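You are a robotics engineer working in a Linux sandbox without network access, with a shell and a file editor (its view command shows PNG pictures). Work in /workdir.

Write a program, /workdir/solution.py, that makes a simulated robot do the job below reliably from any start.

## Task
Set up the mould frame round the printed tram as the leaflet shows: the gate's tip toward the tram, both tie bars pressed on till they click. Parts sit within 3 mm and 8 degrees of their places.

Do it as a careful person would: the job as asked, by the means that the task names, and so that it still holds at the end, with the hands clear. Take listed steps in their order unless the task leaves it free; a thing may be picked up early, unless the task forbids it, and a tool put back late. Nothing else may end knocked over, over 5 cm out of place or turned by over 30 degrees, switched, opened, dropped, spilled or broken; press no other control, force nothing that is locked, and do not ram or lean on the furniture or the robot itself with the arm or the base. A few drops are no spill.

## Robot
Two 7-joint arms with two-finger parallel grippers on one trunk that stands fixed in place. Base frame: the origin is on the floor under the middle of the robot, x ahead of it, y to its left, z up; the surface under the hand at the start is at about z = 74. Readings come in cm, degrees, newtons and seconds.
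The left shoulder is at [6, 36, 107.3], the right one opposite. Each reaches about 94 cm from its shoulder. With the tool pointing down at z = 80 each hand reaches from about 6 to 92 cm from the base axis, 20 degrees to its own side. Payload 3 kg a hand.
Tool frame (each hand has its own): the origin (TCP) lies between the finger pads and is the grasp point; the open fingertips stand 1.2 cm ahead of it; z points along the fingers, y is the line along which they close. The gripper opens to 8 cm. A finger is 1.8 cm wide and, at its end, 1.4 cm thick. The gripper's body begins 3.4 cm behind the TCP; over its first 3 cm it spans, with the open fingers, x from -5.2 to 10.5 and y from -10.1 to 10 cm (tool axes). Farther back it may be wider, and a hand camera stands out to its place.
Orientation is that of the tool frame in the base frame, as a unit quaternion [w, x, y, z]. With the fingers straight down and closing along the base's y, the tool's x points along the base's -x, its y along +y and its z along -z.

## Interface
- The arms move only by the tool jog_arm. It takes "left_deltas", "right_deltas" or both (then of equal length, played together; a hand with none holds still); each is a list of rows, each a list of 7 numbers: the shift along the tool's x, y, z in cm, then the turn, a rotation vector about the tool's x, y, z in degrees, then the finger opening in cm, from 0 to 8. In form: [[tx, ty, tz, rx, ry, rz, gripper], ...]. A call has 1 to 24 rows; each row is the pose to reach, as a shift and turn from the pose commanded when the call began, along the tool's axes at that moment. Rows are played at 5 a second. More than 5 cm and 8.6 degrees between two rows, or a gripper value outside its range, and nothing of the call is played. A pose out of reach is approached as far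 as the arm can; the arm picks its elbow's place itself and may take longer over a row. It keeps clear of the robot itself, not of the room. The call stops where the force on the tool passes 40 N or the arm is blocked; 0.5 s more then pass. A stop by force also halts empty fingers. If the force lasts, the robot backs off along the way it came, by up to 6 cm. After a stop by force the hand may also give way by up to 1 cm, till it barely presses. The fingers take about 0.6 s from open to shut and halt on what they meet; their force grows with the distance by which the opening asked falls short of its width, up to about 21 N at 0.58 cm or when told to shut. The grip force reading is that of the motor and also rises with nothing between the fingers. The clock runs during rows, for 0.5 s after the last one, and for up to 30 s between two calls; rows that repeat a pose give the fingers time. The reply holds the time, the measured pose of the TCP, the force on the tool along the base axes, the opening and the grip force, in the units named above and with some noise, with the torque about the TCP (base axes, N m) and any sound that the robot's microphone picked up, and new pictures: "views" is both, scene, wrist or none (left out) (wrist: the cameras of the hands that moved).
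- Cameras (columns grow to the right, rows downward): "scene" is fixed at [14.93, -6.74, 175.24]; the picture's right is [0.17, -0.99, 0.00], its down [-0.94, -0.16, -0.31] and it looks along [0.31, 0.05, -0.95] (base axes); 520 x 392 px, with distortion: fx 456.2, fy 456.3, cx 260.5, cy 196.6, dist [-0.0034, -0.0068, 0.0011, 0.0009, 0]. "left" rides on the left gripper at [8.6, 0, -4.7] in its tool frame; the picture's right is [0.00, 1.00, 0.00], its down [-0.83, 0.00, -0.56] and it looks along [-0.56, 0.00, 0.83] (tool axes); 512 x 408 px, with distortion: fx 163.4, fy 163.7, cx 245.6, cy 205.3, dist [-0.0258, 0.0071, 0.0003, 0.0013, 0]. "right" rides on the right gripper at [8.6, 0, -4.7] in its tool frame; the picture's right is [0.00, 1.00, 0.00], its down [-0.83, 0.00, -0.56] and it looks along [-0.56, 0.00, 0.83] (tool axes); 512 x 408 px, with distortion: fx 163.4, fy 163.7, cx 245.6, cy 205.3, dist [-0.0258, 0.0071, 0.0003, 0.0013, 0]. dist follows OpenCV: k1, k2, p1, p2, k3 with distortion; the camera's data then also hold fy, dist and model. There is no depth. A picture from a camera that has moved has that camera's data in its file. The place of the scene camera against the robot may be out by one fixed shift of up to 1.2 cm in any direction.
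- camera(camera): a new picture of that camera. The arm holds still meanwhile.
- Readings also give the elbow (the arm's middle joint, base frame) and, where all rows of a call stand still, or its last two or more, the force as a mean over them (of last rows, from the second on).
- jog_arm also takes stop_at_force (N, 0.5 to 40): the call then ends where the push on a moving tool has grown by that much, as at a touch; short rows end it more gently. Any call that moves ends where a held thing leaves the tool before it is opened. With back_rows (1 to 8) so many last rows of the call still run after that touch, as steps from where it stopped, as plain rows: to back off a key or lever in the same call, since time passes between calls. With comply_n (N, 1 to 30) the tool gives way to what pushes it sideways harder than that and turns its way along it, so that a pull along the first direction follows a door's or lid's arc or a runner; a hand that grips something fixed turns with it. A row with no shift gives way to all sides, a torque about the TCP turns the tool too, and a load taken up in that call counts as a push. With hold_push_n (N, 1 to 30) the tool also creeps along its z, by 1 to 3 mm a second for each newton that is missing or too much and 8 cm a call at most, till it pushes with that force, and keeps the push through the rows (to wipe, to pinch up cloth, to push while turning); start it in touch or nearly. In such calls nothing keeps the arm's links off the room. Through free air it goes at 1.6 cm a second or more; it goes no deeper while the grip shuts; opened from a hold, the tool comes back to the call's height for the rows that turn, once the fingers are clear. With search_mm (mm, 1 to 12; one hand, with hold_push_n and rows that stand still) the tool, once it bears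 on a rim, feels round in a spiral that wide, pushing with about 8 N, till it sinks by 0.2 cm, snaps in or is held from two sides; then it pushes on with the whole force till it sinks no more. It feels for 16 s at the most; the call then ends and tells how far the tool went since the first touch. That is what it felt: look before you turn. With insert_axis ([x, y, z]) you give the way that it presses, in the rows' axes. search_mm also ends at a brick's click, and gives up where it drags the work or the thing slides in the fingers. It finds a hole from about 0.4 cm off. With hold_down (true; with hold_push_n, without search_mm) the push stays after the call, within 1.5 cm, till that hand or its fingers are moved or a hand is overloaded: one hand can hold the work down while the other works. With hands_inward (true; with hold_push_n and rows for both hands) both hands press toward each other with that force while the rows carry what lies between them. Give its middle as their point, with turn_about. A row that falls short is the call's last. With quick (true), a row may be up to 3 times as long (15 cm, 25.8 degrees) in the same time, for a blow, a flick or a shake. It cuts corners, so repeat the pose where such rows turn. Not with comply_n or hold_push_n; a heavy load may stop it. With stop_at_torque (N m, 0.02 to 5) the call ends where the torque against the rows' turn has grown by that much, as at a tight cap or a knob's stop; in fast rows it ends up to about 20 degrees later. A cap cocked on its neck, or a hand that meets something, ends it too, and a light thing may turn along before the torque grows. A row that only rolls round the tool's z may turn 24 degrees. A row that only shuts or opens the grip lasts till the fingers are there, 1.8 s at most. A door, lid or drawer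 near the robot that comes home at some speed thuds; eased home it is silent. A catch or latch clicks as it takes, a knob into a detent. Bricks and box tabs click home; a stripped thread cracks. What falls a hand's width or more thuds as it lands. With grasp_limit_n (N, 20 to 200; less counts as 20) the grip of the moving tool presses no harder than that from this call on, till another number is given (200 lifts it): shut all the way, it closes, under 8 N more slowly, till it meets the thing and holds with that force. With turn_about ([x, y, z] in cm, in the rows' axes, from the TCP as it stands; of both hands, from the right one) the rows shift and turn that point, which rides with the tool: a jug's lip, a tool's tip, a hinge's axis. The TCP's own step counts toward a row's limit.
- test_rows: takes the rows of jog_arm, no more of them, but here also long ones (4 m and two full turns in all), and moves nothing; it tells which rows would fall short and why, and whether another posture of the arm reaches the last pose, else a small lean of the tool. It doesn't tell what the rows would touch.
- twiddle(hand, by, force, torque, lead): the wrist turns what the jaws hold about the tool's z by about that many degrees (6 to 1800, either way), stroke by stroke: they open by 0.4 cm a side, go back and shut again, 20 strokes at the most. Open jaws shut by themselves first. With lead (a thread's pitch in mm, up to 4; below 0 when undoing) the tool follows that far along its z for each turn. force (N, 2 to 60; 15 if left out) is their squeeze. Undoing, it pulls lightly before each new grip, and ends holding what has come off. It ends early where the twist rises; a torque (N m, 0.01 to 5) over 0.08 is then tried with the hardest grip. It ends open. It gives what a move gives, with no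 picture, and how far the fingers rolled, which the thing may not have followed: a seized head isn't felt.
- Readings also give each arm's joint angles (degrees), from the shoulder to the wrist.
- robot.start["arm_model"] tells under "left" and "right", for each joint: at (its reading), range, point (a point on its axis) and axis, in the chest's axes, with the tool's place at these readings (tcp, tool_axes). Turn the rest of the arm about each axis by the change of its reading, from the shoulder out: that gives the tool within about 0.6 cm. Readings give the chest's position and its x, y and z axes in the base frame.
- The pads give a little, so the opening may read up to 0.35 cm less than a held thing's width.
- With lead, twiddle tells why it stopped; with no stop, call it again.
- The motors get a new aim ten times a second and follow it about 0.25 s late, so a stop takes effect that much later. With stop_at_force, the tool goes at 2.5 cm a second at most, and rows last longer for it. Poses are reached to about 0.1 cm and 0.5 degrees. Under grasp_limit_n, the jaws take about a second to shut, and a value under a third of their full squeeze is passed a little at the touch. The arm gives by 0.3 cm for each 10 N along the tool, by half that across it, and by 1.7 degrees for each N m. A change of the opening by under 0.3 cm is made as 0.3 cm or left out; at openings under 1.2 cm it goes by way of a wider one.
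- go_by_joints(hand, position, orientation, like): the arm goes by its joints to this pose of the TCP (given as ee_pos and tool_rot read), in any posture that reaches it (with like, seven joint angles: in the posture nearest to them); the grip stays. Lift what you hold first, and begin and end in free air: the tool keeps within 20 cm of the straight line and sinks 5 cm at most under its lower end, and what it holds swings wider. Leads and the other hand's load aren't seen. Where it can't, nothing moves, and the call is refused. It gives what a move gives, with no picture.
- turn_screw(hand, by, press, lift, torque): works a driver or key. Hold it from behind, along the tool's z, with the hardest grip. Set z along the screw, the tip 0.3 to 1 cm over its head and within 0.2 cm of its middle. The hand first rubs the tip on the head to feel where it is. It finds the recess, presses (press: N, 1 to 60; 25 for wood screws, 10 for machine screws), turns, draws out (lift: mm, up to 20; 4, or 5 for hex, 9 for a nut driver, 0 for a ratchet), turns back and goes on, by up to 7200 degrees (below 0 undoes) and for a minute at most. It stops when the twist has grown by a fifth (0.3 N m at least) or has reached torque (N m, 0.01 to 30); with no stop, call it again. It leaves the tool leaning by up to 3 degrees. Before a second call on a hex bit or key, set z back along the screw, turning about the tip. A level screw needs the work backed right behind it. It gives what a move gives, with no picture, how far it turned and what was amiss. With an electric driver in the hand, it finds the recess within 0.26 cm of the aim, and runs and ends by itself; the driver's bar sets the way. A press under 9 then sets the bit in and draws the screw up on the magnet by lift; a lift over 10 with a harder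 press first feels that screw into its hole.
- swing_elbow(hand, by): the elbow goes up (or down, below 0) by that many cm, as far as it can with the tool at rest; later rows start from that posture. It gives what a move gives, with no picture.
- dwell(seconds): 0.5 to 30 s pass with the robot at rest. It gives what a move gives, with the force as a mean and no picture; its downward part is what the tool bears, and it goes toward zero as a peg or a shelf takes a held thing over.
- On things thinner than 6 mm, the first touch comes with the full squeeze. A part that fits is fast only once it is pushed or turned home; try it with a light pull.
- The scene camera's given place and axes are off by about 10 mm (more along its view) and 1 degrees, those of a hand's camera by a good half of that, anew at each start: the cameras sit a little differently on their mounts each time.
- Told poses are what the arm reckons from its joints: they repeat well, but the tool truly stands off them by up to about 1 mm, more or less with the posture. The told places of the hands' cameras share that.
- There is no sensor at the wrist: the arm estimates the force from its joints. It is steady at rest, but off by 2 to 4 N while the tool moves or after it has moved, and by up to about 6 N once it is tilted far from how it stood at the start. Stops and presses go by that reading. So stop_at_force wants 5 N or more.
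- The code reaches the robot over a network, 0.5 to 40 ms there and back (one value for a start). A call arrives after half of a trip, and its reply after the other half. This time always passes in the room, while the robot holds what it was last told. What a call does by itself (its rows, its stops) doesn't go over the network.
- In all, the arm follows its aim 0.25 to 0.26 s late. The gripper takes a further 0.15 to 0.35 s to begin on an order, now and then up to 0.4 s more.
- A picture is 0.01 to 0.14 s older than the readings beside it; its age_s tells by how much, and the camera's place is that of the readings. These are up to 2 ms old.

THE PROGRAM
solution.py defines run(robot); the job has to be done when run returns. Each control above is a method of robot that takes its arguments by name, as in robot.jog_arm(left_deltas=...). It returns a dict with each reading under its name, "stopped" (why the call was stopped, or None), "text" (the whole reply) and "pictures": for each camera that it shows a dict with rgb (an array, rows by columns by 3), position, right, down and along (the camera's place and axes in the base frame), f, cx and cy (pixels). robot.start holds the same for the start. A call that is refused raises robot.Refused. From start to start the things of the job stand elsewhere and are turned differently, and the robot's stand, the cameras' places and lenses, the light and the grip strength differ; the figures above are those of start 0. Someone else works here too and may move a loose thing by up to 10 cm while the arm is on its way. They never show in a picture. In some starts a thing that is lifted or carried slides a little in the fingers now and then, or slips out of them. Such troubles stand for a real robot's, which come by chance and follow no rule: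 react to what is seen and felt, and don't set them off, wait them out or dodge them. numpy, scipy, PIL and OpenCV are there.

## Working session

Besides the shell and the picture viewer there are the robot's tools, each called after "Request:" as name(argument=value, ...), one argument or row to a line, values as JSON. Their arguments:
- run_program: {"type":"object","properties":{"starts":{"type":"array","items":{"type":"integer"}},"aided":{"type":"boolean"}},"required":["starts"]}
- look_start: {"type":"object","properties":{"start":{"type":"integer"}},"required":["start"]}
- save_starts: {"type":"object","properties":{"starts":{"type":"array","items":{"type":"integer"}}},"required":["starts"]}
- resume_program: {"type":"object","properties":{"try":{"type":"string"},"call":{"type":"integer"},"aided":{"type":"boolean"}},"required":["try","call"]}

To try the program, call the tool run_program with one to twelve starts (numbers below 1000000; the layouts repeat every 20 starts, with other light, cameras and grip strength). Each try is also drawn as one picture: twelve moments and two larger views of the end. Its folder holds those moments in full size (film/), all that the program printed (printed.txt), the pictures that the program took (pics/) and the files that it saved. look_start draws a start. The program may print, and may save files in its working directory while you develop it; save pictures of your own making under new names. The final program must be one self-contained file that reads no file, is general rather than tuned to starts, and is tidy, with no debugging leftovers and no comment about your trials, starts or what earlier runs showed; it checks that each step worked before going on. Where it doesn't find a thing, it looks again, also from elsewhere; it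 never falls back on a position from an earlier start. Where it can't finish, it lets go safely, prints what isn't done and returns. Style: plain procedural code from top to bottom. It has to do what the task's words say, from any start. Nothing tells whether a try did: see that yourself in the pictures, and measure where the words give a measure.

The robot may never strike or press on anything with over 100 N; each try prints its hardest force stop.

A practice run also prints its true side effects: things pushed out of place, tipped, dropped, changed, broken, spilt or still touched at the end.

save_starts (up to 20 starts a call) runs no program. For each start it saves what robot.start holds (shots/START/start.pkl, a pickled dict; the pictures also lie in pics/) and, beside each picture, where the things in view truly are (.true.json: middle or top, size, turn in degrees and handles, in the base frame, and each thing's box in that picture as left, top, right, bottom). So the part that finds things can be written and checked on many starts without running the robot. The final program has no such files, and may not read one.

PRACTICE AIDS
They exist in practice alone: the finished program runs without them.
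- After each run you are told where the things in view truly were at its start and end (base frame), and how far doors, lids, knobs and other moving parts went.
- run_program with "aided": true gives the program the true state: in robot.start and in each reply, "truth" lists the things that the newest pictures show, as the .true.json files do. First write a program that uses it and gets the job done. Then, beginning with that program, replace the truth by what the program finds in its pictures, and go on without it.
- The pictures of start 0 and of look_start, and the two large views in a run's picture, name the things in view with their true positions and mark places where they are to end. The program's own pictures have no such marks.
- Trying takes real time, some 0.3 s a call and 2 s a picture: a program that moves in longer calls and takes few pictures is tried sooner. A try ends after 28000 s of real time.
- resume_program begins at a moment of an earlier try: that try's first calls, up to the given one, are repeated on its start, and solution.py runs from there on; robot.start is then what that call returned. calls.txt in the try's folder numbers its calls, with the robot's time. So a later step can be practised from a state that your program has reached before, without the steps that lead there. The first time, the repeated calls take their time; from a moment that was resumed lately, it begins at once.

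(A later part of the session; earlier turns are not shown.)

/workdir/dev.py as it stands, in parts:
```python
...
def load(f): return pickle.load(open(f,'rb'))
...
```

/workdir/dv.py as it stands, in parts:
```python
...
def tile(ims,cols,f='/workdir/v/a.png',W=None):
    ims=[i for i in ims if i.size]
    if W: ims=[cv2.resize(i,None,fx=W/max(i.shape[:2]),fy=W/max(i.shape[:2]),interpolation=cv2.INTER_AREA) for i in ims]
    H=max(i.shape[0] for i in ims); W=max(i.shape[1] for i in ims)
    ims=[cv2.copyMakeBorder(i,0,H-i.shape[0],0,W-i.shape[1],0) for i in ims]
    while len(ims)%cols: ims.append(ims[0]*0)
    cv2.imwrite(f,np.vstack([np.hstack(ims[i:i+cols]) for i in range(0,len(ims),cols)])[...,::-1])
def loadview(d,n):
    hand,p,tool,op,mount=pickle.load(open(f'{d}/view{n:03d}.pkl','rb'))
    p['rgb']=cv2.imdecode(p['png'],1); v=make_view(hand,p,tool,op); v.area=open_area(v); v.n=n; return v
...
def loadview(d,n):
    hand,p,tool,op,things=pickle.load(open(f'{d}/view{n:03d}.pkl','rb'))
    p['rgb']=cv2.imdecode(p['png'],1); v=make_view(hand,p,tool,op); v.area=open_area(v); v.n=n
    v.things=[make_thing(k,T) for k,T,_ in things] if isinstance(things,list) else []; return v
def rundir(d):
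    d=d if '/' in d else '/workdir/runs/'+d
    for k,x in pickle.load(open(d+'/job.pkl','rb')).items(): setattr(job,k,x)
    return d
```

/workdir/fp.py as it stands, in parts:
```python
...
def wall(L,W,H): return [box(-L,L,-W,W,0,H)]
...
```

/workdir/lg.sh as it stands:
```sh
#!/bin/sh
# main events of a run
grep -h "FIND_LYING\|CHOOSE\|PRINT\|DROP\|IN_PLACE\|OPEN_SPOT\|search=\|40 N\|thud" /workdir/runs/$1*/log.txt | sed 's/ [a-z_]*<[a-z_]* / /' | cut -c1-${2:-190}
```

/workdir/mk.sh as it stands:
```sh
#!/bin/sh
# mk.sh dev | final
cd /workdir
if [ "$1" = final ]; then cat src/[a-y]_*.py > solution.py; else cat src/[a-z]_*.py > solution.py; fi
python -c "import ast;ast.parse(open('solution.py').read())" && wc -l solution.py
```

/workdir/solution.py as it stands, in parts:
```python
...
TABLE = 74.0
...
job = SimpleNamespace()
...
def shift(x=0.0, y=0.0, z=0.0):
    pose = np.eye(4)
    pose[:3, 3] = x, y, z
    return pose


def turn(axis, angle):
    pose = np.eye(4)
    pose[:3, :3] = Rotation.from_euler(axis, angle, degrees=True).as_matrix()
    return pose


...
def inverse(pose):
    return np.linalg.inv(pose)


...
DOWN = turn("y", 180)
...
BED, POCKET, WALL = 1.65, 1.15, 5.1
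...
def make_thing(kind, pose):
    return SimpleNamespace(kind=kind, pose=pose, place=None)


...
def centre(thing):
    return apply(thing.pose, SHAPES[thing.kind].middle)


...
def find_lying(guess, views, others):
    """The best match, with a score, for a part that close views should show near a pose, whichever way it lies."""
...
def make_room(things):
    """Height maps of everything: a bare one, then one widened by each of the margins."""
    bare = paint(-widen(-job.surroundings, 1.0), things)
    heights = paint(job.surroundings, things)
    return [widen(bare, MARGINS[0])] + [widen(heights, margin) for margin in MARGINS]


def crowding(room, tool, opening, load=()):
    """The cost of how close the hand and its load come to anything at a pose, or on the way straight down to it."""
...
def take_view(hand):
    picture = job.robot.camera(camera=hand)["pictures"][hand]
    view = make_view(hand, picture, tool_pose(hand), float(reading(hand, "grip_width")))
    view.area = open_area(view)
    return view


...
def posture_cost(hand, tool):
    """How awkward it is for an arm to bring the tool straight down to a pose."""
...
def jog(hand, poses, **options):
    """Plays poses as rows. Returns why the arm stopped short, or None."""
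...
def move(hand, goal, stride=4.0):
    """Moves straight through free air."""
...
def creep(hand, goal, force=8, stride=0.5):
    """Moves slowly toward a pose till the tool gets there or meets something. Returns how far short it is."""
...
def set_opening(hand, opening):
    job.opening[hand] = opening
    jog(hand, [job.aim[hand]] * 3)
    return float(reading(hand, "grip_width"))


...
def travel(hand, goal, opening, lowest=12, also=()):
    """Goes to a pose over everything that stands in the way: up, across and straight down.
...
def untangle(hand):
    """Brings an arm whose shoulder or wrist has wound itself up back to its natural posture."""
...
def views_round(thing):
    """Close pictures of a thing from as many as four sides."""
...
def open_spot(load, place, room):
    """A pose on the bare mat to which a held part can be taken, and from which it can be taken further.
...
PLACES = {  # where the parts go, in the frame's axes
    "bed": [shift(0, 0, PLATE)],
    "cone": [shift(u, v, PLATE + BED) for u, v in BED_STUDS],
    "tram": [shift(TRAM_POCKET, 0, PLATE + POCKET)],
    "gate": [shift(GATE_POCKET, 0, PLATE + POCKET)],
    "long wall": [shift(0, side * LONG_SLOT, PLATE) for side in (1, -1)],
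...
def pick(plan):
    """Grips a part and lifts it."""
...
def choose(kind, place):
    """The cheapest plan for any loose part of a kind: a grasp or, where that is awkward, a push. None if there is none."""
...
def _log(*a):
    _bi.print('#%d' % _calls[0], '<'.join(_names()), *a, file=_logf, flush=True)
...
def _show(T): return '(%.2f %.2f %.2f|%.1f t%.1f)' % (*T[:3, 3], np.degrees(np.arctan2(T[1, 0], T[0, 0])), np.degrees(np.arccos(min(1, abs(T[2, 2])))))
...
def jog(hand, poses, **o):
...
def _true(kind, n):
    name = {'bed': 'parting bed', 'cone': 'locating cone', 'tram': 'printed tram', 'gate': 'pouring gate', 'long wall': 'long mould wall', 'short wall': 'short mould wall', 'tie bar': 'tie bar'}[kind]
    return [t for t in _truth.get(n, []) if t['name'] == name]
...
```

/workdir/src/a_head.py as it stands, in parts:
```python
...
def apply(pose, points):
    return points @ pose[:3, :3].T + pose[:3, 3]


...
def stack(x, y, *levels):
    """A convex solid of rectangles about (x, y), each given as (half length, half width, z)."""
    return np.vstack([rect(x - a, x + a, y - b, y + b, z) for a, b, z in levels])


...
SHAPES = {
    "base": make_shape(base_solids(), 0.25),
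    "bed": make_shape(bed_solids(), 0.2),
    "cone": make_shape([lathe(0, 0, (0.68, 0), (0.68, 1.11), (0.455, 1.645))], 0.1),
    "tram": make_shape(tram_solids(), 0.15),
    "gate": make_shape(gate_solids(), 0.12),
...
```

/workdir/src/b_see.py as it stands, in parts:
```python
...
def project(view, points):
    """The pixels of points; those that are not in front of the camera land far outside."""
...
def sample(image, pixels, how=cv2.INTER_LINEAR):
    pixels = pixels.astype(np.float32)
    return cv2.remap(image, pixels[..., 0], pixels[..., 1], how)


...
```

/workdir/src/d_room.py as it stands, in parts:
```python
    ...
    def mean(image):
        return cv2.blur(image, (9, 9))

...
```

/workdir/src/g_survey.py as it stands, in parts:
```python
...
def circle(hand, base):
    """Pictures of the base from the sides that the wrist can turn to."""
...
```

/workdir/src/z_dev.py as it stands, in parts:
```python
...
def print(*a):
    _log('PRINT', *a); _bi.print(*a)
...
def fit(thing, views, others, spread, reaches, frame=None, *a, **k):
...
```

```bash
cd /workdir && ./lg.sh 024_start21 165 | grep -v "no room\|NONE" | awk 'NR>60' ; echo; ./lg.sh 024_start22 150 | awk 'NR<=22 || NR>62' | grep -v "arm was stopped" | head -90
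```

```text
#826 FIND_LYING L31 v301+4 cone (54.48 18.88 75.93) rest5 tilt 90 s0.82 TRUE [54.5, 18.8, 75.9] tilt 89 2s
#826 CHOOSE cone (69.20 -2.83 73.99|-1.3 t1.1) left cost 1.6 grip (0.00 0.00 1.55|180.0 t10.0) open 2.8  
#851 IN_PLACE cone True 
#963 PRINT GAVE UP cone
#963 CHOOSE tram (58.52 -16.47 73.99|90.1 t1.8) right cost 0.2 grip (0.00 0.00 1.90|180.0 t0.0) open 3.4  
#974 DROP tram (52.75 10.72 85.94|-89.8 t0.8)
#974 PRINT tram: it slipped out of the fingers
#991 FIND_LYING L32 v369+4 tram (52.82 10.64 77.68) rest0 tilt 18 s0.99 TRUE [52.9, 10.6, 77.7] tilt 21 3s
#991 CHOOSE tram (53.16 10.62 76.64|-96.0 t17.9) left cost 2.0 grip (0.00 0.00 2.55|180.0 t0.0) open 2.8  
#1012 IN_PLACE tram True 
#1012 CHOOSE gate (39.80 -15.24 74.02|-40.2 t0.7) right cost 0.5 grip (0.00 0.00 1.90|-0.0 t0.0) open 3.2  
#1027 DROP gate (52.84 4.86 83.15|-90.0 t0.8)
#1027 PRINT gate: it slipped out of the fingers
#1044 FIND_LYING L33 v384+4 gate (53.07 5.99 77.52) rest0 tilt 31 s0.74 TRUE [53.1, 5.9, 77.5] tilt 31 3s

#54 CHOOSE bed (76.37 -19.83 73.93|-86.8 t0.6) right cost 6.7 grip (0.00 0.00 1.45|-0.0 t0.0) open 7.1  
#67 DROP bed (64.98 -7.52 84.50|-89.2 t0.3)
#67 PRINT bed: it slipped out of the fingers
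#82 FIND_LYING L0 v29+4 bed (72.24 -12.62 75.14) rest0 tilt 0 s0.87 TRUE [72.3, -12.6, 75.1] tilt 0 4s
#82 CHOOSE bed (72.24 -12.62 74.02|-97.0 t0.0) right cost 4.4 grip (4.50 -0.00 2.30|-0.0 t0.0) open 7.1  
#102 jog r hold_p=10 search=2.5 (62.75 -9.61 77.43|-90.5 t0.4) miss [-0.02 -0.1  -0.61] F [-0.8 -0.3 -0.6] w5.70 the force on the tool passed its limi
#105 IN_PLACE bed True 
#105 CHOOSE cone (52.52 4.09 73.98|5.4 t0.1) right cost 0.3 grip (0.00 0.00 1.35|-150.0 t0.0) open 2.8  
#116 DROP cone (60.96 -0.24 86.00|-90.2 t0.3)
#116 PRINT cone: it slipped out of the fingers
#131 FIND_LYING L1 v43+4 cone (60.97 -0.32 77.70) rest0 tilt 0 s0.81 TRUE [61.0, -0.3, 77.6] tilt 0 2s
#131 CHOOSE cone (48.70 -3.28 73.98|5.7 t0.1) right cost 0.4 grip (0.00 0.00 1.35|-105.0 t0.0) open 2.8  
#150 jog r hold_p=10 search=2.5 (61.35 -0.08 79.81|-91.1 t0.4) miss [0.27 0.1  0.05] F [-7.7 -2.8  3.9] w1.29  ['the right tool went since the first t
#152 PRINT cone: it does not go in
#152 OPEN_SPOT (55.00 -25.00 74.00|-30.0 t0.0) 
#155 PRINT cone: it slipped out of the fingers
#170 FIND_LYING L2 v54+4 cone (49.15 -17.17 74.70) rest5 tilt 90 s0.80 TRUE [49.3, -17.1, 74.7] tilt 90 
#170 CHOOSE cone (48.96 -17.97 74.70|-113.0 t90.0) left cost 0.2 grip (0.87 0.00 1.12|180.0 t70.0) open 2.8 TURN 70 lean -20 
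#184 OPEN_SPOT (50.86 -1.24 74.23|-120.0 t20.0) 2s
#209 FIND_LYING L3 v63+4 cone (50.63 -1.34 74.83) rest0 tilt 0 s1.01 TRUE [50.7, -1.3, 74.8] tilt 0 
#209 CHOOSE cone (50.63 -1.34 74.01|-42.6 t0.0) right cost 0.4 grip (0.00 0.00 1.35|-60.0 t0.0) open 2.8  
#229 jog r hold_p=10 search=2.5 (61.22 -0.28 79.76|-89.4 t0.4) miss [ 0.14 -0.11  0.01] F [-3.   3.9  6.2] w1.29  ['the right tool went since the firs
#623 PRINT cone: it does not go in
#623 OPEN_SPOT (55.00 -23.00 74.00|-60.0 t0.0) 3s
#644 FIND_LYING L12 v177+4 cone (54.95 -23.03 74.84) rest0 tilt 0 s0.99 TRUE [55.0, -23.0, 74.8] tilt 0 
#644 CHOOSE cone (54.95 -23.03 74.02|-39.6 t0.0) right cost 0.4 grip (0.00 0.00 1.35|-45.0 t0.0) open 2.8  
#664 jog r hold_p=10 search=2.5 (61.24 -0.36 79.82|-88.9 t0.3) miss [ 0.13 -0.12  0.01] F [-4.6  2.6  7.4] w1.29  ['the right tool went since the firs
#667 PRINT cone: it does not go in
#667 PRINT GAVE UP cone
#667 OPEN_SPOT (55.00 -23.00 74.00|-90.0 t0.0) 3s
#673 CHOOSE cone (72.77 3.95 73.98|-5.4 t0.6) left cost 0.5 grip (0.00 0.00 1.35|60.0 t0.0) open 2.8  
#685 DROP cone (67.98 1.53 86.00|155.4 t0.2)
#685 PRINT cone: it slipped out of the fingers
#702 FIND_LYING L13 v190+4 cone (55.07 -23.03 74.83) rest0 tilt 0 s0.99 TRUE [55.1, -23.0, 74.8] tilt 0 
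#709 PRINT cone: the arm fell short of its aim
#712 PRINT cone: the arm cannot get clear
#715 PRINT cone: the arm cannot get clear
#736 FIND_LYING L14 v197+4 cone (79.40 0.48 74.72) rest5 tilt 90 s0.84 TRUE [79.4, 0.4, 74.7] tilt 90 
#736 CHOOSE cone (55.07 -23.03 74.01|-4.0 t0.0) right cost 0.2 grip (0.00 0.00 1.35|-150.0 t0.0) open 2.8  
#764 IN_PLACE cone True 
#764 CHOOSE cone (61.10 -0.25 76.77|112.5 t0.1) right cost 0.9 grip (0.00 0.00 1.55|-150.0 t0.0) open 2.8  
#773 DROP cone (60.93 -0.28 81.33|-37.6 t0.2)
#773 PRINT cone: it slipped out of the fingers
#788 FIND_LYING L15 v211+4 cone (60.94 -0.29 77.64) rest0 tilt 0 s0.89 TRUE [61.0, -0.3, 77.6] tilt 0 3s
#788 CHOOSE cone (60.94 -0.29 76.82|54.9 t0.0) right cost 1.6 grip (0.00 0.00 1.55|-105.0 t10.0) open 2.8  
#810 IN_PLACE cone True 
#810 CHOOSE tram (65.31 -21.29 73.97|10.2 t0.6) right cost 4.1 grip (0.00 0.00 1.90|-90.0 t0.0) open 6.5 RELAY 
#819 OPEN_SPOT (71.00 -23.00 74.00|-30.0 t0.0) 
#840 FIND_LYING L16 v225+4 tram (70.90 -22.90 75.09) rest0 tilt 0 s1.04 TRUE [71.0, -22.9, 75.1] tilt 0 2s
#840 CHOOSE tram (70.90 -22.90 73.99|-29.9 t0.0) right cost 0.2 grip (0.00 0.00 1.90|180.0 t0.0) open 3.4  
#850 DROP tram (70.90 -22.94 78.90|150.2 t0.2)
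#850 PRINT tram: it slipped out of the fingers
#865 FIND_LYING L17 v234+4 tram (70.81 -22.78 75.08) rest0 tilt 0 s1.05 TRUE [70.9, -22.8, 75.1] tilt 0 2s
#865 CHOOSE tram (70.81 -22.78 73.98|150.9 t0.0) right cost 0.2 grip (0.00 0.00 1.90|180.0 t0.0) open 3.4  
#887 IN_PLACE tram True 
#887 CHOOSE gate (45.25 -22.53 73.93|34.5 t0.2) right cost 1.3 grip (0.00 0.00 1.90|-0.0 t0.0) open 3.2  
#897 DROP gate (45.14 -22.54 86.02|34.4 t0.3)
#897 PRINT gate: it slipped out of the fingers
#915 FIND_LYING L18 v248+4 gate (44.44 -23.15 74.95) rest0 tilt 0 s0.86 TRUE [44.5, -23.1, 74.9] tilt 0 
#915 CHOOSE gate (45.26 -22.60 73.97|34.0 t0.0) left cost 1.4 grip (0.00 0.00 1.90|180.0 t0.0) open 3.2  
#938 jog l hold_p=10 search=2.5 (62.93 -10.18 78.19|89.8 t0.6) miss [ 0.03 -0.12 -0.39] F [-3.2  2.4 -0.1] w1.74 it sank and bears again, or is held f
#941 IN_PLACE gate True 
#941 CHOOSE long wall (57.97 18.07 74.86|80.1 t0.4) left cost 1.5 grip (0.00 0.00 4.55|-0.0 t0.0) open 1.8  
#952 DROP long wall (58.01 18.10 87.96|80.3 t0.3)
#952 PRINT long wall: it slipped out of the fingers
#959 CHOOSE long wall (62.57 17.38 74.80|80.2 t0.0) left cost 1.5 grip (0.00 0.00 4.55|-0.0 t0.0) open 1.8  
#987 IN_PLACE long wall True 
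#987 CHOOSE long wall (58.14 18.76 74.80|80.3 t0.0) right cost 1.7 grip (0.00 0.00 5.00|180.0 t0.0) open 1.8  
#1010 DROP long wall (59.67 -5.13 85.30|-89.9 t0.4)
#1010 PRINT long wall: it slipped out of the fingers
#1027 FIND_LYING L19 v277+4 long wall (65.47 -4.55 78.11) rest0 tilt 5 s0.56 TRUE [65.9, -5.0, 77.7] tilt 0 3s
#1027 CHOOSE long wall (65.23 -4.55 75.57|-90.0 t5.4) right cost 3.5 grip (0.00 0.00 5.00|-0.0 t0.0) open 1.8  
#1032 PRINT long wall: it is not where it was seen
#1039 CHOOSE long wall (65.31 -4.96 75.52|-90.0 t5.4) left cost 4.1 grip (0.00 0.00 5.00|180.0 t0.0) open 1.8  
#1104 FIND_LYING L20 v292+4 long wall (65.80 -5.51 81.25) rest0 tilt 22 s0.78 TRUE [65.8, -5.5, 81.2] tilt 23 4s
#1104 CHOOSE long wall (65.19 -6.26 78.89|90.7 t22.4) right cost 1.5 grip (0.00 0.00 5.00|180.0 t0.0) open 1.8  
#1130 jog r hold_p=10 search=2.5 (59.72 -4.89 85.16|-89.1 t0.3) miss [ 0.03  0.07 -0.04] F [ -3.4 -11.6   8.2] w0.33  ['the right tool went since the 
#1133 PRINT long wall: it does not go in
#1154 FIND_LYING L21 v304+4 long wall (72.02 -6.33 74.29) rest2 tilt 90 s0.76 TRUE [72.1, -6.3, 74.2] tilt 90 3s
#1154 CHOOSE long wall (69.50 -6.70 74.29|-81.5 t90.0) right cost 5.2 grip (5.60 -1.41 2.55|-140.0 t90.0) open 5.9 TURN -90 lean 40 
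#1167 OPEN_SPOT (73.21 -24.27 80.78|60.0 t90.0) 2s
#1189 FIND_LYING L22 v314+4 long wall (74.83 -16.45 74.28) rest1 tilt 90 s0.85 TRUE [74.9, -16.4, 74.2] tilt 90 
#1189 CHOOSE long wall (77.04 -17.72 74.28|-119.9 t90.0) right cost 0.9 grip (4.05 1.25 2.55|-10.0 t90.0) open 6.5 TURN 90 lean -10 
#1201 OPEN_SPOT (57.21 -24.28 80.78|-148.9 t90.0) 
#1222 FIND_LYING L23 v324+4 long wall (57.02 -20.56 74.93) rest1 tilt 90 s0.77 TRUE [57.1, -20.6, 74.9] tilt 90 2s
#1222 CHOOSE long wall (59.37 -21.56 74.92|-113.1 t89.8) right cost 0.0 grip (-0.27 1.25 2.55|-10.0 t90.0) open 6.5 TURN 90 lean -15 
#1232 OPEN_SPOT (53.73 -25.21 80.78|121.1 t90.0) 
#1253 FIND_LYING L24 v334+4 long wall (61.22 -26.68 74.25) rest1 tilt 90 s0.78 TRUE [61.3, -26.7, 74.2] tilt 90 
#1253 CHOOSE long wall (59.94 -28.89 74.25|149.9 t90.0) right cost 0.2 grip (-0.27 1.25 2.55|-10.0 t90.0) open 6.5 TURN 90 lean -10 
#1265 OPEN_SPOT (53.73 -25.21 80.78|121.1 t90.0) 
```

```bash
cd /workdir && cat > hooks/flat.py <<'E'

# ======== experiment: lay walls flat and look closely
_exp = []
def fill(kind, place):
    for kind in ('short wall', 'long wall'):
        place = PLACES[kind][0]
        plan = choose(kind, place); untangle(plan.hand); pick(plan)
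        hand = plan.hand
        spot, after = open_spot(plan, place, make_room(job.things))
        tool = spot @ inverse(plan.in_hand)
        travel(hand, shift(z=2.5) @ tool, 0, 6)
        if kind == 'short wall':
            creep(hand, shift(z=-0.3) @ tool, 6)
            job.load = None; set_opening(hand, 3); jog(hand, [job.aim[hand]] * 5)
            v = take_view(hand)
            _log('STAND', [(t['centre'], t['tilt']) for t in _true(kind, v.n)], _show(spot))
            set_opening(hand, 0)
        job.load = None
        move(hand, shift(z=0.35) @ spot @ turn('x', 14) @ inverse(plan.in_hand))
        set_opening(hand, 8); move(hand, shift(z=7) @ job.aim[hand])
        guess = make_thing(kind, spot @ shift(z=0.2) @ turn('x', 90))
        part = find_lying(guess, views_round(guess), job.things)
        if part.pose[:3, 2] @ guess.pose[:3, 2] < 0: part.pose = part.pose @ shift(z=WALL) @ turn('x', 180)
        _log('UP', part.pose[:3, 2], guess.pose[:3, 2])
        c = centre(part); hand = 'left' if c[1] > 0 else 'right'
        room = make_room(job.things + [part]); views = []
        yaw = np.degrees(np.arctan2(part.pose[1, 2], part.pose[0, 2]))
        for angle in (0, 90, 180, 270):
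            for back, h, lean in ((8.6, 2.6, 0), (4, 2.6, 0), (8.6, 5, 0)):
                pose = shift(*c[:2], TABLE + h) @ turn('z', yaw + angle) @ shift(back) @ turn('y', lean) @ DOWN
                if posture_cost(hand, pose) + crowding(room, pose, 8) < 4:
                    travel(hand, pose, 8, 8, [part]); views.append((take_view(hand).n, angle, back, h))
        job.things.append(part); part.place = np.eye(4)
        _exp.append((kind, part.pose, views)); _pk.dump(_exp, open('exp.pkl', 'wb'))
    return False
E
./mk.sh dev; cat hooks/flat.py >> solution.py
```

```text
1793 solution.py
```

Request:
run_program(
  starts=[20,21,24,26,27],
  aided=true,
)

```text
start 20: the program ran to its end; ended at 242 s after 153 calls; force stops 0; side effects: none; picture: runs/025_start20/film.png
truly, at the start (base frame, cm): parting bed middle [66.2, -24.2, 75.1], turned -96.0 degrees; printed tram middle [60.8, 2.5, 75.1], turned 73.0 degrees; pouring gate middle [67.8, -6.8, 74.9], turned 36.0 degrees; locating cone middle [58.8, -12.8, 74.8], turned -63.0 degrees; locating cone middle [40.1, -16.6, 74.8], turned 0.0 degrees; locating cone middle [48.1, -21.7, 74.8], turned -35.0 degrees; long mould wall middle [47.7, 20.3, 77.3], turned -62.0 degrees; long mould wall middle [43.6, 18.2, 77.3], turned -62.0 degrees; short mould wall middle [39.5, 16.0, 77.3], turned -62.0 degrees; short mould wall middle [35.5, 13.9, 77.3], turned -62.0 degrees; tie bar middle [66.0, 24.0, 74.6], turned -35.0 degrees; tie bar middle [41.5, -10.3, 74.6], turned -24.0 degrees; green plug middle [55.2, 40.7, 74.7], turned -90.0 degrees; green plug middle [55.2, 47.3, 74.7], turned -90.0 degrees; filter housing middle [61.8, -41.5, 76.0], turned -95.0 degrees; dust filter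 middle [51.8, -35.5, 75.0], turned 90.0 degrees
truly, at the end (base frame, cm): parting bed middle [66.2, -24.2, 75.1], turned -96.0 degrees; printed tram middle [60.8, 2.5, 75.1], turned 73.0 degrees; pouring gate middle [67.8, -6.8, 74.9], turned 36.0 degrees; locating cone middle [58.8, -12.8, 74.8], turned -63.0 degrees; locating cone middle [40.1, -16.6, 74.8], turned 0.0 degrees; locating cone middle [48.1, -21.7, 74.8], turned -35.0 degrees; long mould wall middle [58.7, 19.9, 74.2], turned -60.0 degrees; long mould wall middle [43.5, 18.1, 77.3], turned -62.0 degrees; short mould wall middle [39.5, 16.0, 77.3], turned -62.0 degrees; short mould wall middle [58.8, -22.0, 74.2], turned -120.0 degrees; tie bar middle [66.0, 24.0, 74.6], turned -35.0 degrees; tie bar middle [41.5, -10.3, 74.6], turned -24.0 degrees; yellow lead middle [43.6, 59.0, 74.3]; red lead middle [43.5, 74.0, 74.3]; filter chassis middle [51.8, -57.0, 75.0], turned -90.0 degrees; green lead middle [43.6, 44.0, 74.3]
Not done: bed, cone, cone, cone, tram, gate, long wall, long wall, short wall, short wall, tie bar, tie bar

start 21: the program ran to its end; ended at 223 s after 143 calls; force stops 0; side effects: none; picture: runs/025_start21/film.png
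truly, at the start (base frame, cm): parting bed middle [39.7, 8.8, 75.1], turned 15.0 degrees; printed tram middle [58.5, -16.5, 75.1], turned -91.0 degrees; pouring gate middle [39.1, -14.6, 74.9], turned -40.0 degrees; locating cone middle [69.2, -2.9, 74.8], turned -120.0 degrees; locating cone middle [54.3, -18.5, 74.8], turned -7.0 degrees; locating cone middle [42.0, -3.9, 74.8], turned 21.0 degrees; long mould wall middle [61.4, 26.8, 77.3], turned -123.0 degrees; long mould wall middle [57.6, 29.3, 77.3], turned -123.0 degrees; short mould wall middle [53.7, 31.8, 77.3], turned -123.0 degrees; short mould wall middle [49.8, 34.3, 77.3], turned -123.0 degrees; tie bar middle [40.2, 20.6, 74.6], turned 126.0 degrees; tie bar middle [58.9, -7.0, 74.6], turned 166.0 degrees; dust filter middle [51.8, -25.5, 75.0], turned 90.0 degrees; filter housing middle [61.8, -31.5, 76.0], turned -95.0 degrees; slotted block middle [55.6, 30.6, 74.9], turned -123.0 degrees; filter fan middle [44.8, -32.0, 75.0], turned -78.0 degrees
truly, at the end (base frame, cm): parting bed middle [39.7, 8.8, 75.1], turned 15.0 degrees; printed tram middle [58.5, -16.5, 75.1], turned -91.0 degrees; pouring gate middle [39.1, -14.6, 74.9], turned -40.0 degrees; locating cone middle [69.2, -2.9, 74.8], turned -120.0 degrees; locating cone middle [54.3, -18.5, 74.8], turned -7.0 degrees; locating cone middle [42.0, -3.9, 74.8], turned 21.0 degrees; long mould wall middle [64.7, 16.0, 74.2], turned -60.0 degrees; long mould wall middle [57.4, 29.4, 77.3], turned -122.0 degrees; short mould wall middle [53.5, 31.9, 77.3], turned -122.0 degrees; short mould wall middle [46.8, -9.2, 74.2], turned 90.0 degrees; tie bar middle [40.2, 20.6, 74.6], turned 126.0 degrees; tie bar middle [58.9, -7.0, 74.6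], turned 166.0 degrees; green lead middle [43.6, 54.0, 74.3]; yellow lead middle [43.6, 69.0, 74.3]; green plug middle [55.2, 57.3, 74.7], turned -90.0 degrees; filter chassis middle [51.8, -47.0, 75.0], turned -90.0 degrees
Not done: bed, cone, cone, cone, tram, gate, long wall, long wall, short wall, short wall, tie bar, tie bar

start 24: the program ran to its end; ended at 261 s after 175 calls; force stops 0; side effects: none; picture: runs/025_start24/film.png
truly, at the start (base frame, cm): parting bed middle [56.5, -10.7, 75.1], turned 90.0 degrees; printed tram middle [36.5, -22.2, 75.1], turned -129.0 degrees; pouring gate middle [36.9, -9.9, 74.9], turned 22.0 degrees; locating cone middle [32.2, -9.4, 74.8], turned 92.0 degrees; locating cone middle [39.9, -28.0, 74.8], turned 131.0 degrees; locating cone middle [54.7, -0.1, 74.8], turned 109.0 degrees; long mould wall middle [49.2, 29.6, 77.3], turned -59.0 degrees; long mould wall middle [45.3, 27.2, 77.3], turned -59.0 degrees; short mould wall middle [41.4, 24.8, 77.3], turned -59.0 degrees; short mould wall middle [37.4, 22.4, 77.3], turned -59.0 degrees; tie bar middle [61.4, 33.2, 74.6], turned -14.0 degrees; tie bar middle [38.4, 0.0, 74.6], turned 13.0 degrees; slotted block middle [43.3, 26.0, 74.9], turned -59.0 degrees; dust filter middle [46.8, -30.5, 75.0], turned 90.0 degrees; green plug middle [50.2, 45.7, 74.7], turned -90.0 degrees; filter housing middle [56.8, -36.5, 76.0], turned -95.0 degrees
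truly, at the end (base frame, cm): parting bed middle [56.5, -10.7, 75.1], turned 90.0 degrees; printed tram middle [36.5, -22.2, 75.1], turned -129.0 degrees; pouring gate middle [36.9, -9.9, 74.9], turned 22.0 degrees; locating cone middle [32.2, -9.4, 74.8], turned 92.0 degrees; locating cone middle [39.9, -28.0, 74.8], turned 131.0 degrees; locating cone middle [54.7, -0.1, 74.8], turned 109.0 degrees; long mould wall middle [49.3, 29.6, 77.3], turned -59.0 degrees; long mould wall middle [61.0, 22.1, 74.2], turned -60.0 degrees; short mould wall middle [47.2, -15.0, 74.2], turned -90.0 degrees; short mould wall middle [37.4, 22.4, 77.3], turned -59.0 degrees; tie bar middle [61.4, 33.2, 74.6], turned -14.0 degrees; tie bar middle [38.4, 0.0, 74.6], turned 13.0 degrees; yellow lead middle [38.5, 64.0, 74.3]; green lead middle [38.6, 49.0, 74.3]; filter chassis middle [46.8, -52.0, 75.0], turned -90.0 degrees; yellow plug middle [50.1, 60.7, 74.7], turned -90.0 degrees
Not done: bed, cone, cone, cone, tram, gate, long wall, long wall, short wall, short wall, tie bar, tie bar

start 26: the program ran to its end; ended at 276 s after 187 calls; force stops 0; side effects: none; picture: runs/025_start26/film.png
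truly, at the start (base frame, cm): parting bed middle [58.1, -23.6, 75.1], turned 175.0 degrees; printed tram middle [39.5, -12.7, 75.1], turned -22.0 degrees; pouring gate middle [39.0, 6.2, 74.9], turned 101.0 degrees; locating cone middle [45.4, -18.3, 74.8], turned 117.0 degrees; locating cone middle [33.2, -3.6, 74.8], turned -6.0 degrees; locating cone middle [55.7, 8.2, 74.8], turned 122.0 degrees; long mould wall middle [55.6, 18.0, 77.3], turned -121.0 degrees; long mould wall middle [51.6, 20.3, 77.3], turned -121.0 degrees; short mould wall middle [47.7, 22.7, 77.3], turned -121.0 degrees; short mould wall middle [43.7, 25.0, 77.3], turned -121.0 degrees; tie bar middle [59.5, -4.2, 74.6], turned -2.0 degrees; tie bar middle [63.9, 10.1, 74.6], turned -171.0 degrees; slotted block middle [49.7, 21.5, 74.9], turned -121.0 degrees; mould leaflet middle [79.0, 3.6, 87.3], turned -89.0 degrees; dust filter middle [46.8, -35.5, 75.0], turned 90.0 degrees; green plug middle [50.2, 40.7, 74.7], turned -90.0 degrees
truly, at the end (base frame, cm): parting bed middle [58.1, -23.6, 75.1], turned 175.0 degrees; printed tram middle [39.6, -12.3, 75.1], turned -15.0 degrees; pouring gate middle [39.0, 6.2, 74.9], turned 101.0 degrees; locating cone middle [45.4, -18.3, 74.8], turned 117.0 degrees; locating cone middle [33.2, -3.6, 74.8], turned -6.0 degrees; locating cone middle [55.7, 8.2, 74.8], turned 122.0 degrees; long mould wall middle [38.8, -21.5, 74.2], turned -89.0 degrees; long mould wall middle [51.6, 20.3, 77.3], turned -121.0 degrees; short mould wall middle [47.6, 22.7, 77.3], turned -121.0 degrees; short mould wall middle [34.9, 15.1, 74.2], turned 90.0 degrees; tie bar middle [59.5, -4.2, 74.6], turned -2.0 degrees; tie bar middle [63.9, 10.1, 74.6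], turned -171.0 degrees; filter chassis middle [46.8, -57.0, 75.0], turned -90.0 degrees; filter fan middle [39.8, -42.0, 75.0], turned -78.0 degrees
Not done: bed, cone, cone, cone, tram, gate, long wall, long wall, short wall, short wall, tie bar, tie bar

start 27: the program ran to its end; ended at 253 s after 172 calls; force stops 0; side effects: none; picture: runs/025_start27/film.png
truly, at the start (base frame, cm): parting bed middle [60.2, -18.4, 75.1], turned 55.0 degrees; printed tram middle [39.9, -11.6, 75.1], turned 98.0 degrees; pouring gate middle [34.6, -36.0, 74.9], turned -53.0 degrees; locating cone middle [39.5, 9.3, 74.8], turned 107.0 degrees; locating cone middle [35.8, -0.3, 74.8], turned 83.0 degrees; locating cone middle [47.5, -24.8, 74.8], turned 146.0 degrees; long mould wall middle [58.1, 22.6, 77.3], turned -69.0 degrees; long mould wall middle [53.8, 20.9, 77.3], turned -69.0 degrees; short mould wall middle [49.5, 19.2, 77.3], turned -69.0 degrees; short mould wall middle [45.2, 17.6, 77.3], turned -69.0 degrees; tie bar middle [58.6, 3.8, 74.6], turned 172.0 degrees; tie bar middle [29.6, 8.3, 74.6], turned -167.0 degrees; green plug middle [50.2, 35.7, 74.7], turned -90.0 degrees; slotted block middle [51.7, 20.1, 74.9], turned -69.0 degrees; green lead middle [38.6, 39.0, 74.3]; green plug middle [50.2, 42.3, 74.7], turned -90.0 degrees
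truly, at the end (base frame, cm): parting bed middle [60.2, -18.4, 75.1], turned 55.0 degrees; printed tram middle [39.9, -11.6, 75.1], turned 98.0 degrees; pouring gate middle [34.6, -36.0, 74.9], turned -53.0 degrees; locating cone middle [39.5, 9.3, 74.8], turned 107.0 degrees; locating cone middle [35.8, -0.3, 74.8], turned 83.0 degrees; locating cone middle [47.5, -24.8, 74.8], turned 146.0 degrees; long mould wall middle [58.1, 22.6, 77.3], turned -69.0 degrees; long mould wall middle [38.9, 17.0, 74.2], turned -91.0 degrees; short mould wall middle [49.5, 19.2, 77.3], turned -69.0 degrees; short mould wall middle [40.8, -24.3, 74.2], turned -120.0 degrees; tie bar middle [58.6, 3.8, 74.6], turned 172.0 degrees; tie bar middle [29.6, 8.3, 74.6], turned -167.0 degrees; yellow lead middle [38.6, 54.0, 74.3]; filter fan middle [39.8, -47.0, 75.0], turned -78.0 degrees; filter chassis middle [46.8, -62.0, 75.0], turned -90.0 degrees; yellow plug middle [50.2, 57.3, 74.7], turned -90.0 degrees
Not done: bed, cone, cone, cone, tram, gate, long wall, long wall, short wall, short wall, tie bar, tie bar
```

```bash
cd /workdir && grep -h "STAND\| UP\|FIND_LYING" runs/025*/log.txt | cut -c1-200; cat > t30.py <<'E'
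from dv import *
ims=[]
for d in sorted(glob.glob('/workdir/runs/025*')):
    d=rundir(d)
    for kind,pose,views in pickle.load(open(d+'/exp.pkl','rb')):
        print(d[-2:],kind,views)
        vs=[x for x in views if x[2]==8.6 and x[3]==2.6]
        if kind=='short wall' and vs:
            v=loadview(d,vs[0][0]); uv=project(v,apply(pose,SHAPES[kind].corners))
            a=np.maximum(uv.min(0)-12,0).astype(int); b=(uv.max(0)+12).astype(int)
            im=cv2.resize(np.clip(v.image,0,255).astype(np.uint8)[a[1]:b[1],a[0]:b[0]],None,fx=2.5,fy=2.5,interpolation=cv2.INTER_CUBIC)
            q=(project(v,apply(pose,np.array([[0,0,-0.35]])))[0]-a)*2.5; cv2.circle(im,tuple(q.astype(int)),4,(255,0,0),-1)
            ims.append(im)
tile(ims,3)
E
python t30.py
```

```text
#75 run<run STAND [([39.5, 16.0, 77.3], 0), ([56.9, -21.1, 76.5], 0)] (57.00 -21.00 74.00|60.0 t0.0)
#87 fill<run FIND_LYING L0 v28+4 short wall (58.84 -21.99 74.24) rest1 tilt 90 s0.80 TRUE [58.8, -22.0, 74.2] tilt 90 2s
#87 run<run UP [ 0.87 -0.5   0.  ] [ 0.87 -0.5   0.  ]
#130 fill<run FIND_LYING L1 v39+4 long wall (58.75 19.92 74.27) rest2 tilt 90 s0.83 TRUE [58.7, 19.9, 74.2] tilt 90 2s
#130 run<run UP [0.86 0.5  0.  ] [0.87 0.5  0.  ]
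#71 run<run STAND [([53.6, 31.9, 77.3], 0), ([48.9, -9.1, 76.5], 0)] (49.00 -9.00 74.00|-90.0 t0.0)
#86 fill<run FIND_LYING L0 v28+4 short wall (46.75 -9.16 74.17) rest2 tilt 90 s0.75 TRUE [46.8, -9.2, 74.2] tilt 90 2s
#86 run<run UP [-1.    0.01  0.  ] [-1.  0.  0.]
#140 fill<run FIND_LYING L1 v42+4 long wall (64.67 16.13 74.29) rest1 tilt 90 s0.78 TRUE [64.7, 16.0, 74.2] tilt 90 3s
#140 run<run UP [0.87 0.5  0.  ] [0.87 0.5  0.  ]
#71 run<run STAND [([45.0, -15.1, 76.5], 0), ([37.4, 22.4, 77.3], 0)] (45.00 -15.00 74.00|90.0 t0.0)
#87 fill<run FIND_LYING L0 v28+4 short wall (47.24 -15.05 74.30) rest1 tilt 90 s0.84 TRUE [47.2, -15.0, 74.2] tilt 90 2s
#87 run<run UP [1. 0. 0.] [ 1. -0.  0.]
#156 fill<run FIND_LYING L1 v45+4 long wall (61.02 22.17 74.29) rest1 tilt 90 s0.78 TRUE [61.0, 22.1, 74.2] tilt 90 2s
#156 run<run UP [0.87 0.5  0.  ] [0.87 0.5  0.  ]
#70 run<run STAND [([47.6, 22.7, 77.3], 0), ([37.0, 15.0, 76.5], 0)] (37.00 15.00 74.00|-90.0 t0.0)
#82 fill<run FIND_LYING L0 v28+4 short wall (34.88 15.14 74.24) rest2 tilt 90 s0.80 TRUE [34.9, 15.1, 74.2] tilt 90 2s
#82 run<run UP [-1.  0. -0.] [-1.  0.  0.]
#143 fill<run FIND_LYING L1 v43+4 long wall (38.79 -21.55 74.31) rest1 tilt 90 s0.83 TRUE [38.8, -21.5, 74.2] tilt 90 
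#143 run<run UP [1.   0.01 0.  ] [ 1. -0.  0.]
#74 run<run STAND [([49.5, 19.2, 77.3], 0), ([38.5, -22.6, 76.5], 15)] (39.00 -23.00 74.00|60.0 t0.0)
#86 fill<run FIND_LYING L0 v28+4 short wall (40.85 -24.34 74.24) rest1 tilt 90 s0.78 TRUE [40.8, -24.3, 74.2] tilt 90 2s
#86 run<run UP [ 0.86 -0.5   0.  ] [ 0.87 -0.5   0.  ]
#141 fill<run FIND_LYING L1 v42+4 long wall (38.94 16.98 74.20) rest2 tilt 90 s0.84 TRUE [38.9, 17.0, 74.2] tilt 90 2s
#141 run<run UP [ 1.   -0.02  0.  ] [ 1. -0.  0.]
20 short wall [(32, 0, 8.6, 5), (33, 90, 8.6, 5), (34, 180, 4, 2.6), (35, 180, 8.6, 5)]
20 long wall [(43, 0, 4, 2.6), (44, 180, 4, 2.6), (45, 180, 8.6, 5), (46, 270, 4, 2.6), (47, 270, 8.6, 5)]
21 short wall [(32, 0, 8.6, 5), (33, 90, 8.6, 2.6), (34, 90, 8.6, 5), (35, 180, 8.6, 2.6), (36, 180, 4, 2.6), (37, 180, 8.6, 5), (38, 270, 8.6, 5)]
21 long wall []
24 short wall [(32, 0, 4, 2.6), (33, 0, 8.6, 5), (34, 90, 8.6, 2.6), (35, 90, 4, 2.6), (36, 90, 8.6, 5), (37, 180, 4, 2.6), (38, 180, 8.6, 5), (39, 270, 8.6, 2.6), (40, 270, 4, 2.6), (41, 270, 8.6, 5)]
24 long wall [(49, 0, 4, 2.6), (50, 180, 8.6, 2.6), (51, 180, 4, 2.6), (52, 180, 8.6, 5)]
26 short wall [(32, 0, 8.6, 2.6), (33, 0, 4, 2.6), (34, 0, 8.6, 5), (35, 90, 4, 2.6), (36, 90, 8.6, 5), (37, 180, 4, 2.6), (38, 180, 8.6, 5), (39, 270, 8.6, 5)]
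26 long wall [(47, 0, 8.6, 2.6), (48, 0, 4, 2.6), (49, 0, 8.6, 5), (50, 90, 8.6, 2.6), (51, 90, 4, 2.6), (52, 90, 8.6, 5), (53, 180, 4, 2.6), (54, 270, 8.6, 2.6), (55, 270, 4, 2.6), (56, 270, 8.6, 5)]
27 short wall [(32, 0, 8.6, 2.6), (33, 0, 4, 2.6), (34, 0, 8.6, 5), (35, 90, 8.6, 5), (36, 180, 8.6, 2.6), (37, 180, 4, 2.6), (38, 180, 8.6, 5)]
27 long wall [(46, 90, 8.6, 2.6), (47, 90, 8.6, 5), (48, 180, 4, 2.6), (49, 180, 8.6, 5), (50, 270, 8.6, 2.6), (51, 270, 4, 2.6), (52, 270, 8.6, 5)]
```

View /workdir/v/a.png

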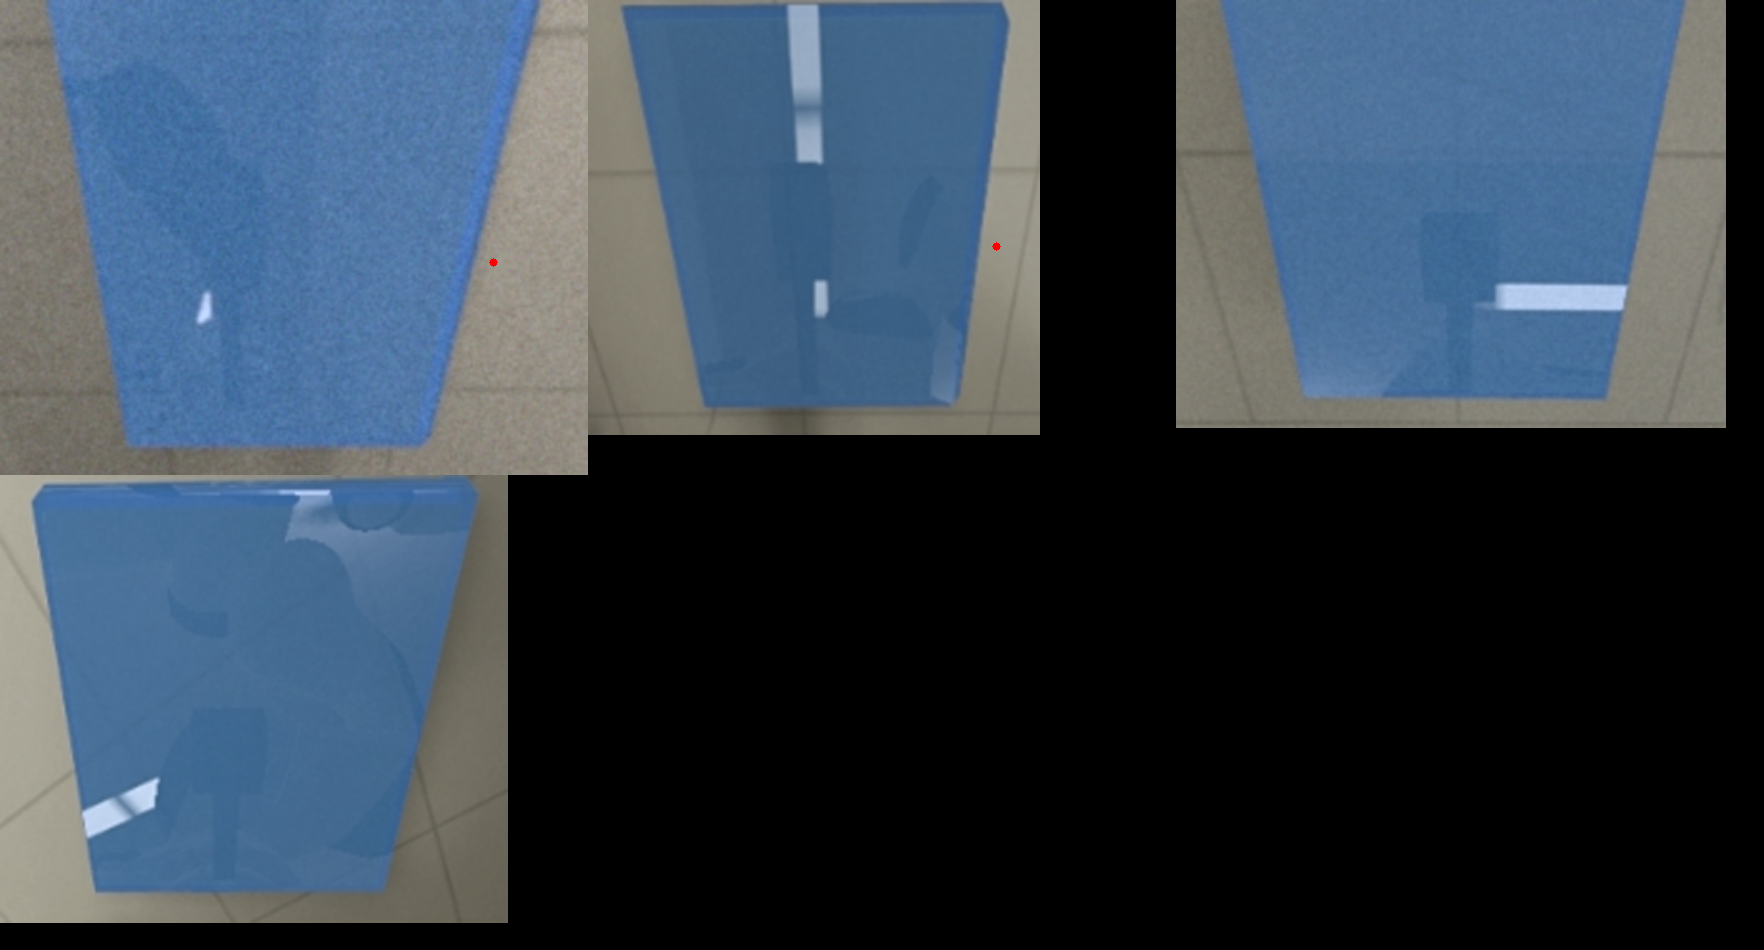

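```bash
cd /workdir && cat > t31.py <<'E'
from dv import *
def corner_cuts(v,wall,R=0.25,D=0.7):
    """per corner: (is bottom, cut)"""
    shape=SHAPES[wall.kind]
    blue=(v.image[...,2]-v.image[...,0])/(v.image[...,2]+v.image[...,0]+1)
    blue=v.image[...,2]-v.image[...,0]
    hull=ConvexHull(project(v,apply(wall.pose,shape.corners))).equations
    g=np.stack(np.meshgrid(*[np.arange(-R,R+0.001,0.0125)]*2),-1).reshape(-1,2); g=g[np.hypot(*g.T)<R]
    disc=np.c_[g[:,0],0*g[:,0],g[:,1]]; out=[]
    for x,z in itertools.product((shape.low[0],shape.high[0]),(0,WALL)):
        sx,sz=np.sign(x),(1 if z else -1)
        spots=np.array([[x,0,z],[x-sx*D,0,z],[x,0,z-sz*D],[x-sx*D,0,z-sz*D],[x+sx*0.6,0,z+sz*0.6]])
        P=apply(wall.pose,spots[:,None]+disc); px=project(v,P)
        if not sample(v.area,px,cv2.INTER_NEAREST).all(): continue
        val=sample(blue,px,cv2.INTER_CUBIC); ins,outs=np.median(val[3]),np.median(val[4])
        if ins-outs<25: continue
        seen=(val[:3]>(ins+outs)/2).mean(1); model=((px[:3]@hull[:,:2].T+hull[:,2]).max(-1)<0).mean(1)
        e=seen-model
        if abs(e).max()>0.3: continue
        out.append((z==0,-(e[0]-(e[1]+e[2])/2)))
    return out
if __name__=='__main__':
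  for d in sorted(glob.glob('/workdir/runs/025*')):
    d=rundir(d); L=pickle.load(open(d+'/lying.pkl','rb'))
    for (kind,pose,views),l in zip(pickle.load(open(d+'/exp.pkl','rb')),L):
        for name,ns in (('round',l[3]),('close',[x[0] for x in views])):
            B,T=[],[]
            for n in ns:
                v=loadview(d,n); w=make_thing(kind,pose)
                w.pose,s=fit(w,[v],[],(0.2,0.2,0.1,0.5,0.5,1),(4,3,2,1.5),shift(*centre(w)))
                for b,c in corner_cuts(v,w): (B if b else T).append(round(100*c))
            print(d[-2:],kind[:5],name,'B',sorted(B),'T',sorted(T))
E
python t31.py
```

```text
20 short round B [10, 12, 13, 14, 14, 15, 15, 17] T [3, 6, 6, 7, 8, 9, 11, 11]
20 short close B [3, 6, 7, 7, 7] T [-1, 1, 1, 2, 3]
20 long  round B [12, 12, 12, 12, 14, 19, 20, 21] T [5, 5, 7, 7, 9, 13, 16]
20 long  close B [1, 3, 4, 6, 7, 8, 8, 9] T [-3, -1, 0, 2, 4, 4]
21 short round B [7, 16, 17, 17, 18, 19, 19, 24] T [7, 7, 12, 17]
21 short close B [4, 6, 7, 8, 8, 9, 10, 10, 11] T [1, 1, 2, 2, 2, 4, 4]
21 long  round B [9, 10, 14, 14, 15, 15, 16, 26] T [0, 5, 6, 10]
21 long  close B [] T []
24 short round B [7, 8, 11, 13, 15, 18, 18] T [7, 9, 11, 11, 16, 17]
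24 short close B [6, 7, 8, 8, 8, 8, 8, 8, 9, 9, 9, 10, 10, 11, 12, 14, 14] T [0, 1, 1, 1, 1, 1, 2, 2, 2, 3, 3, 3, 4, 4, 4, 6]
24 long  round B [8, 14, 15, 16, 16, 16, 17, 24] T [-9, -2, 4, 8, 9, 11, 17]
24 long  close B [0, 3, 3, 3, 3, 4, 5, 11] T [-12, -3, -1, 0, 0, 0]
26 short round B [7, 9, 10, 11, 15, 15, 19, 20] T [6, 7, 7, 7, 8, 9, 11]
26 short close B [7, 7, 7, 8, 9, 9, 10, 10, 11, 11] T [0, 0, 0, 0, 1, 1, 2, 2, 2, 2, 3, 5]
26 long  round B [5, 10, 13, 13, 13, 15, 20] T [2, 4, 8, 8, 10]
26 long  close B [5, 7, 7, 10, 12, 12, 14, 15] T [-2, -2, 0, 0, 0, 1, 2, 4, 4, 8]
27 short round B [7, 11, 13, 14, 14, 15, 17, 18] T [6, 7, 9, 10, 12]
27 short close B [5, 6, 7, 8, 8, 9, 9, 9, 10, 11] T [-1, -1, 0, 0, 1, 1, 1, 2, 3, 4]
27 long  round B [9, 10, 11, 12, 12, 12, 20, 24] T [2, 2, 5, 9, 9, 9, 10]
27 long  close B [6, 7, 7, 8, 8, 9, 11] T [-1, 2, 3, 4]
```

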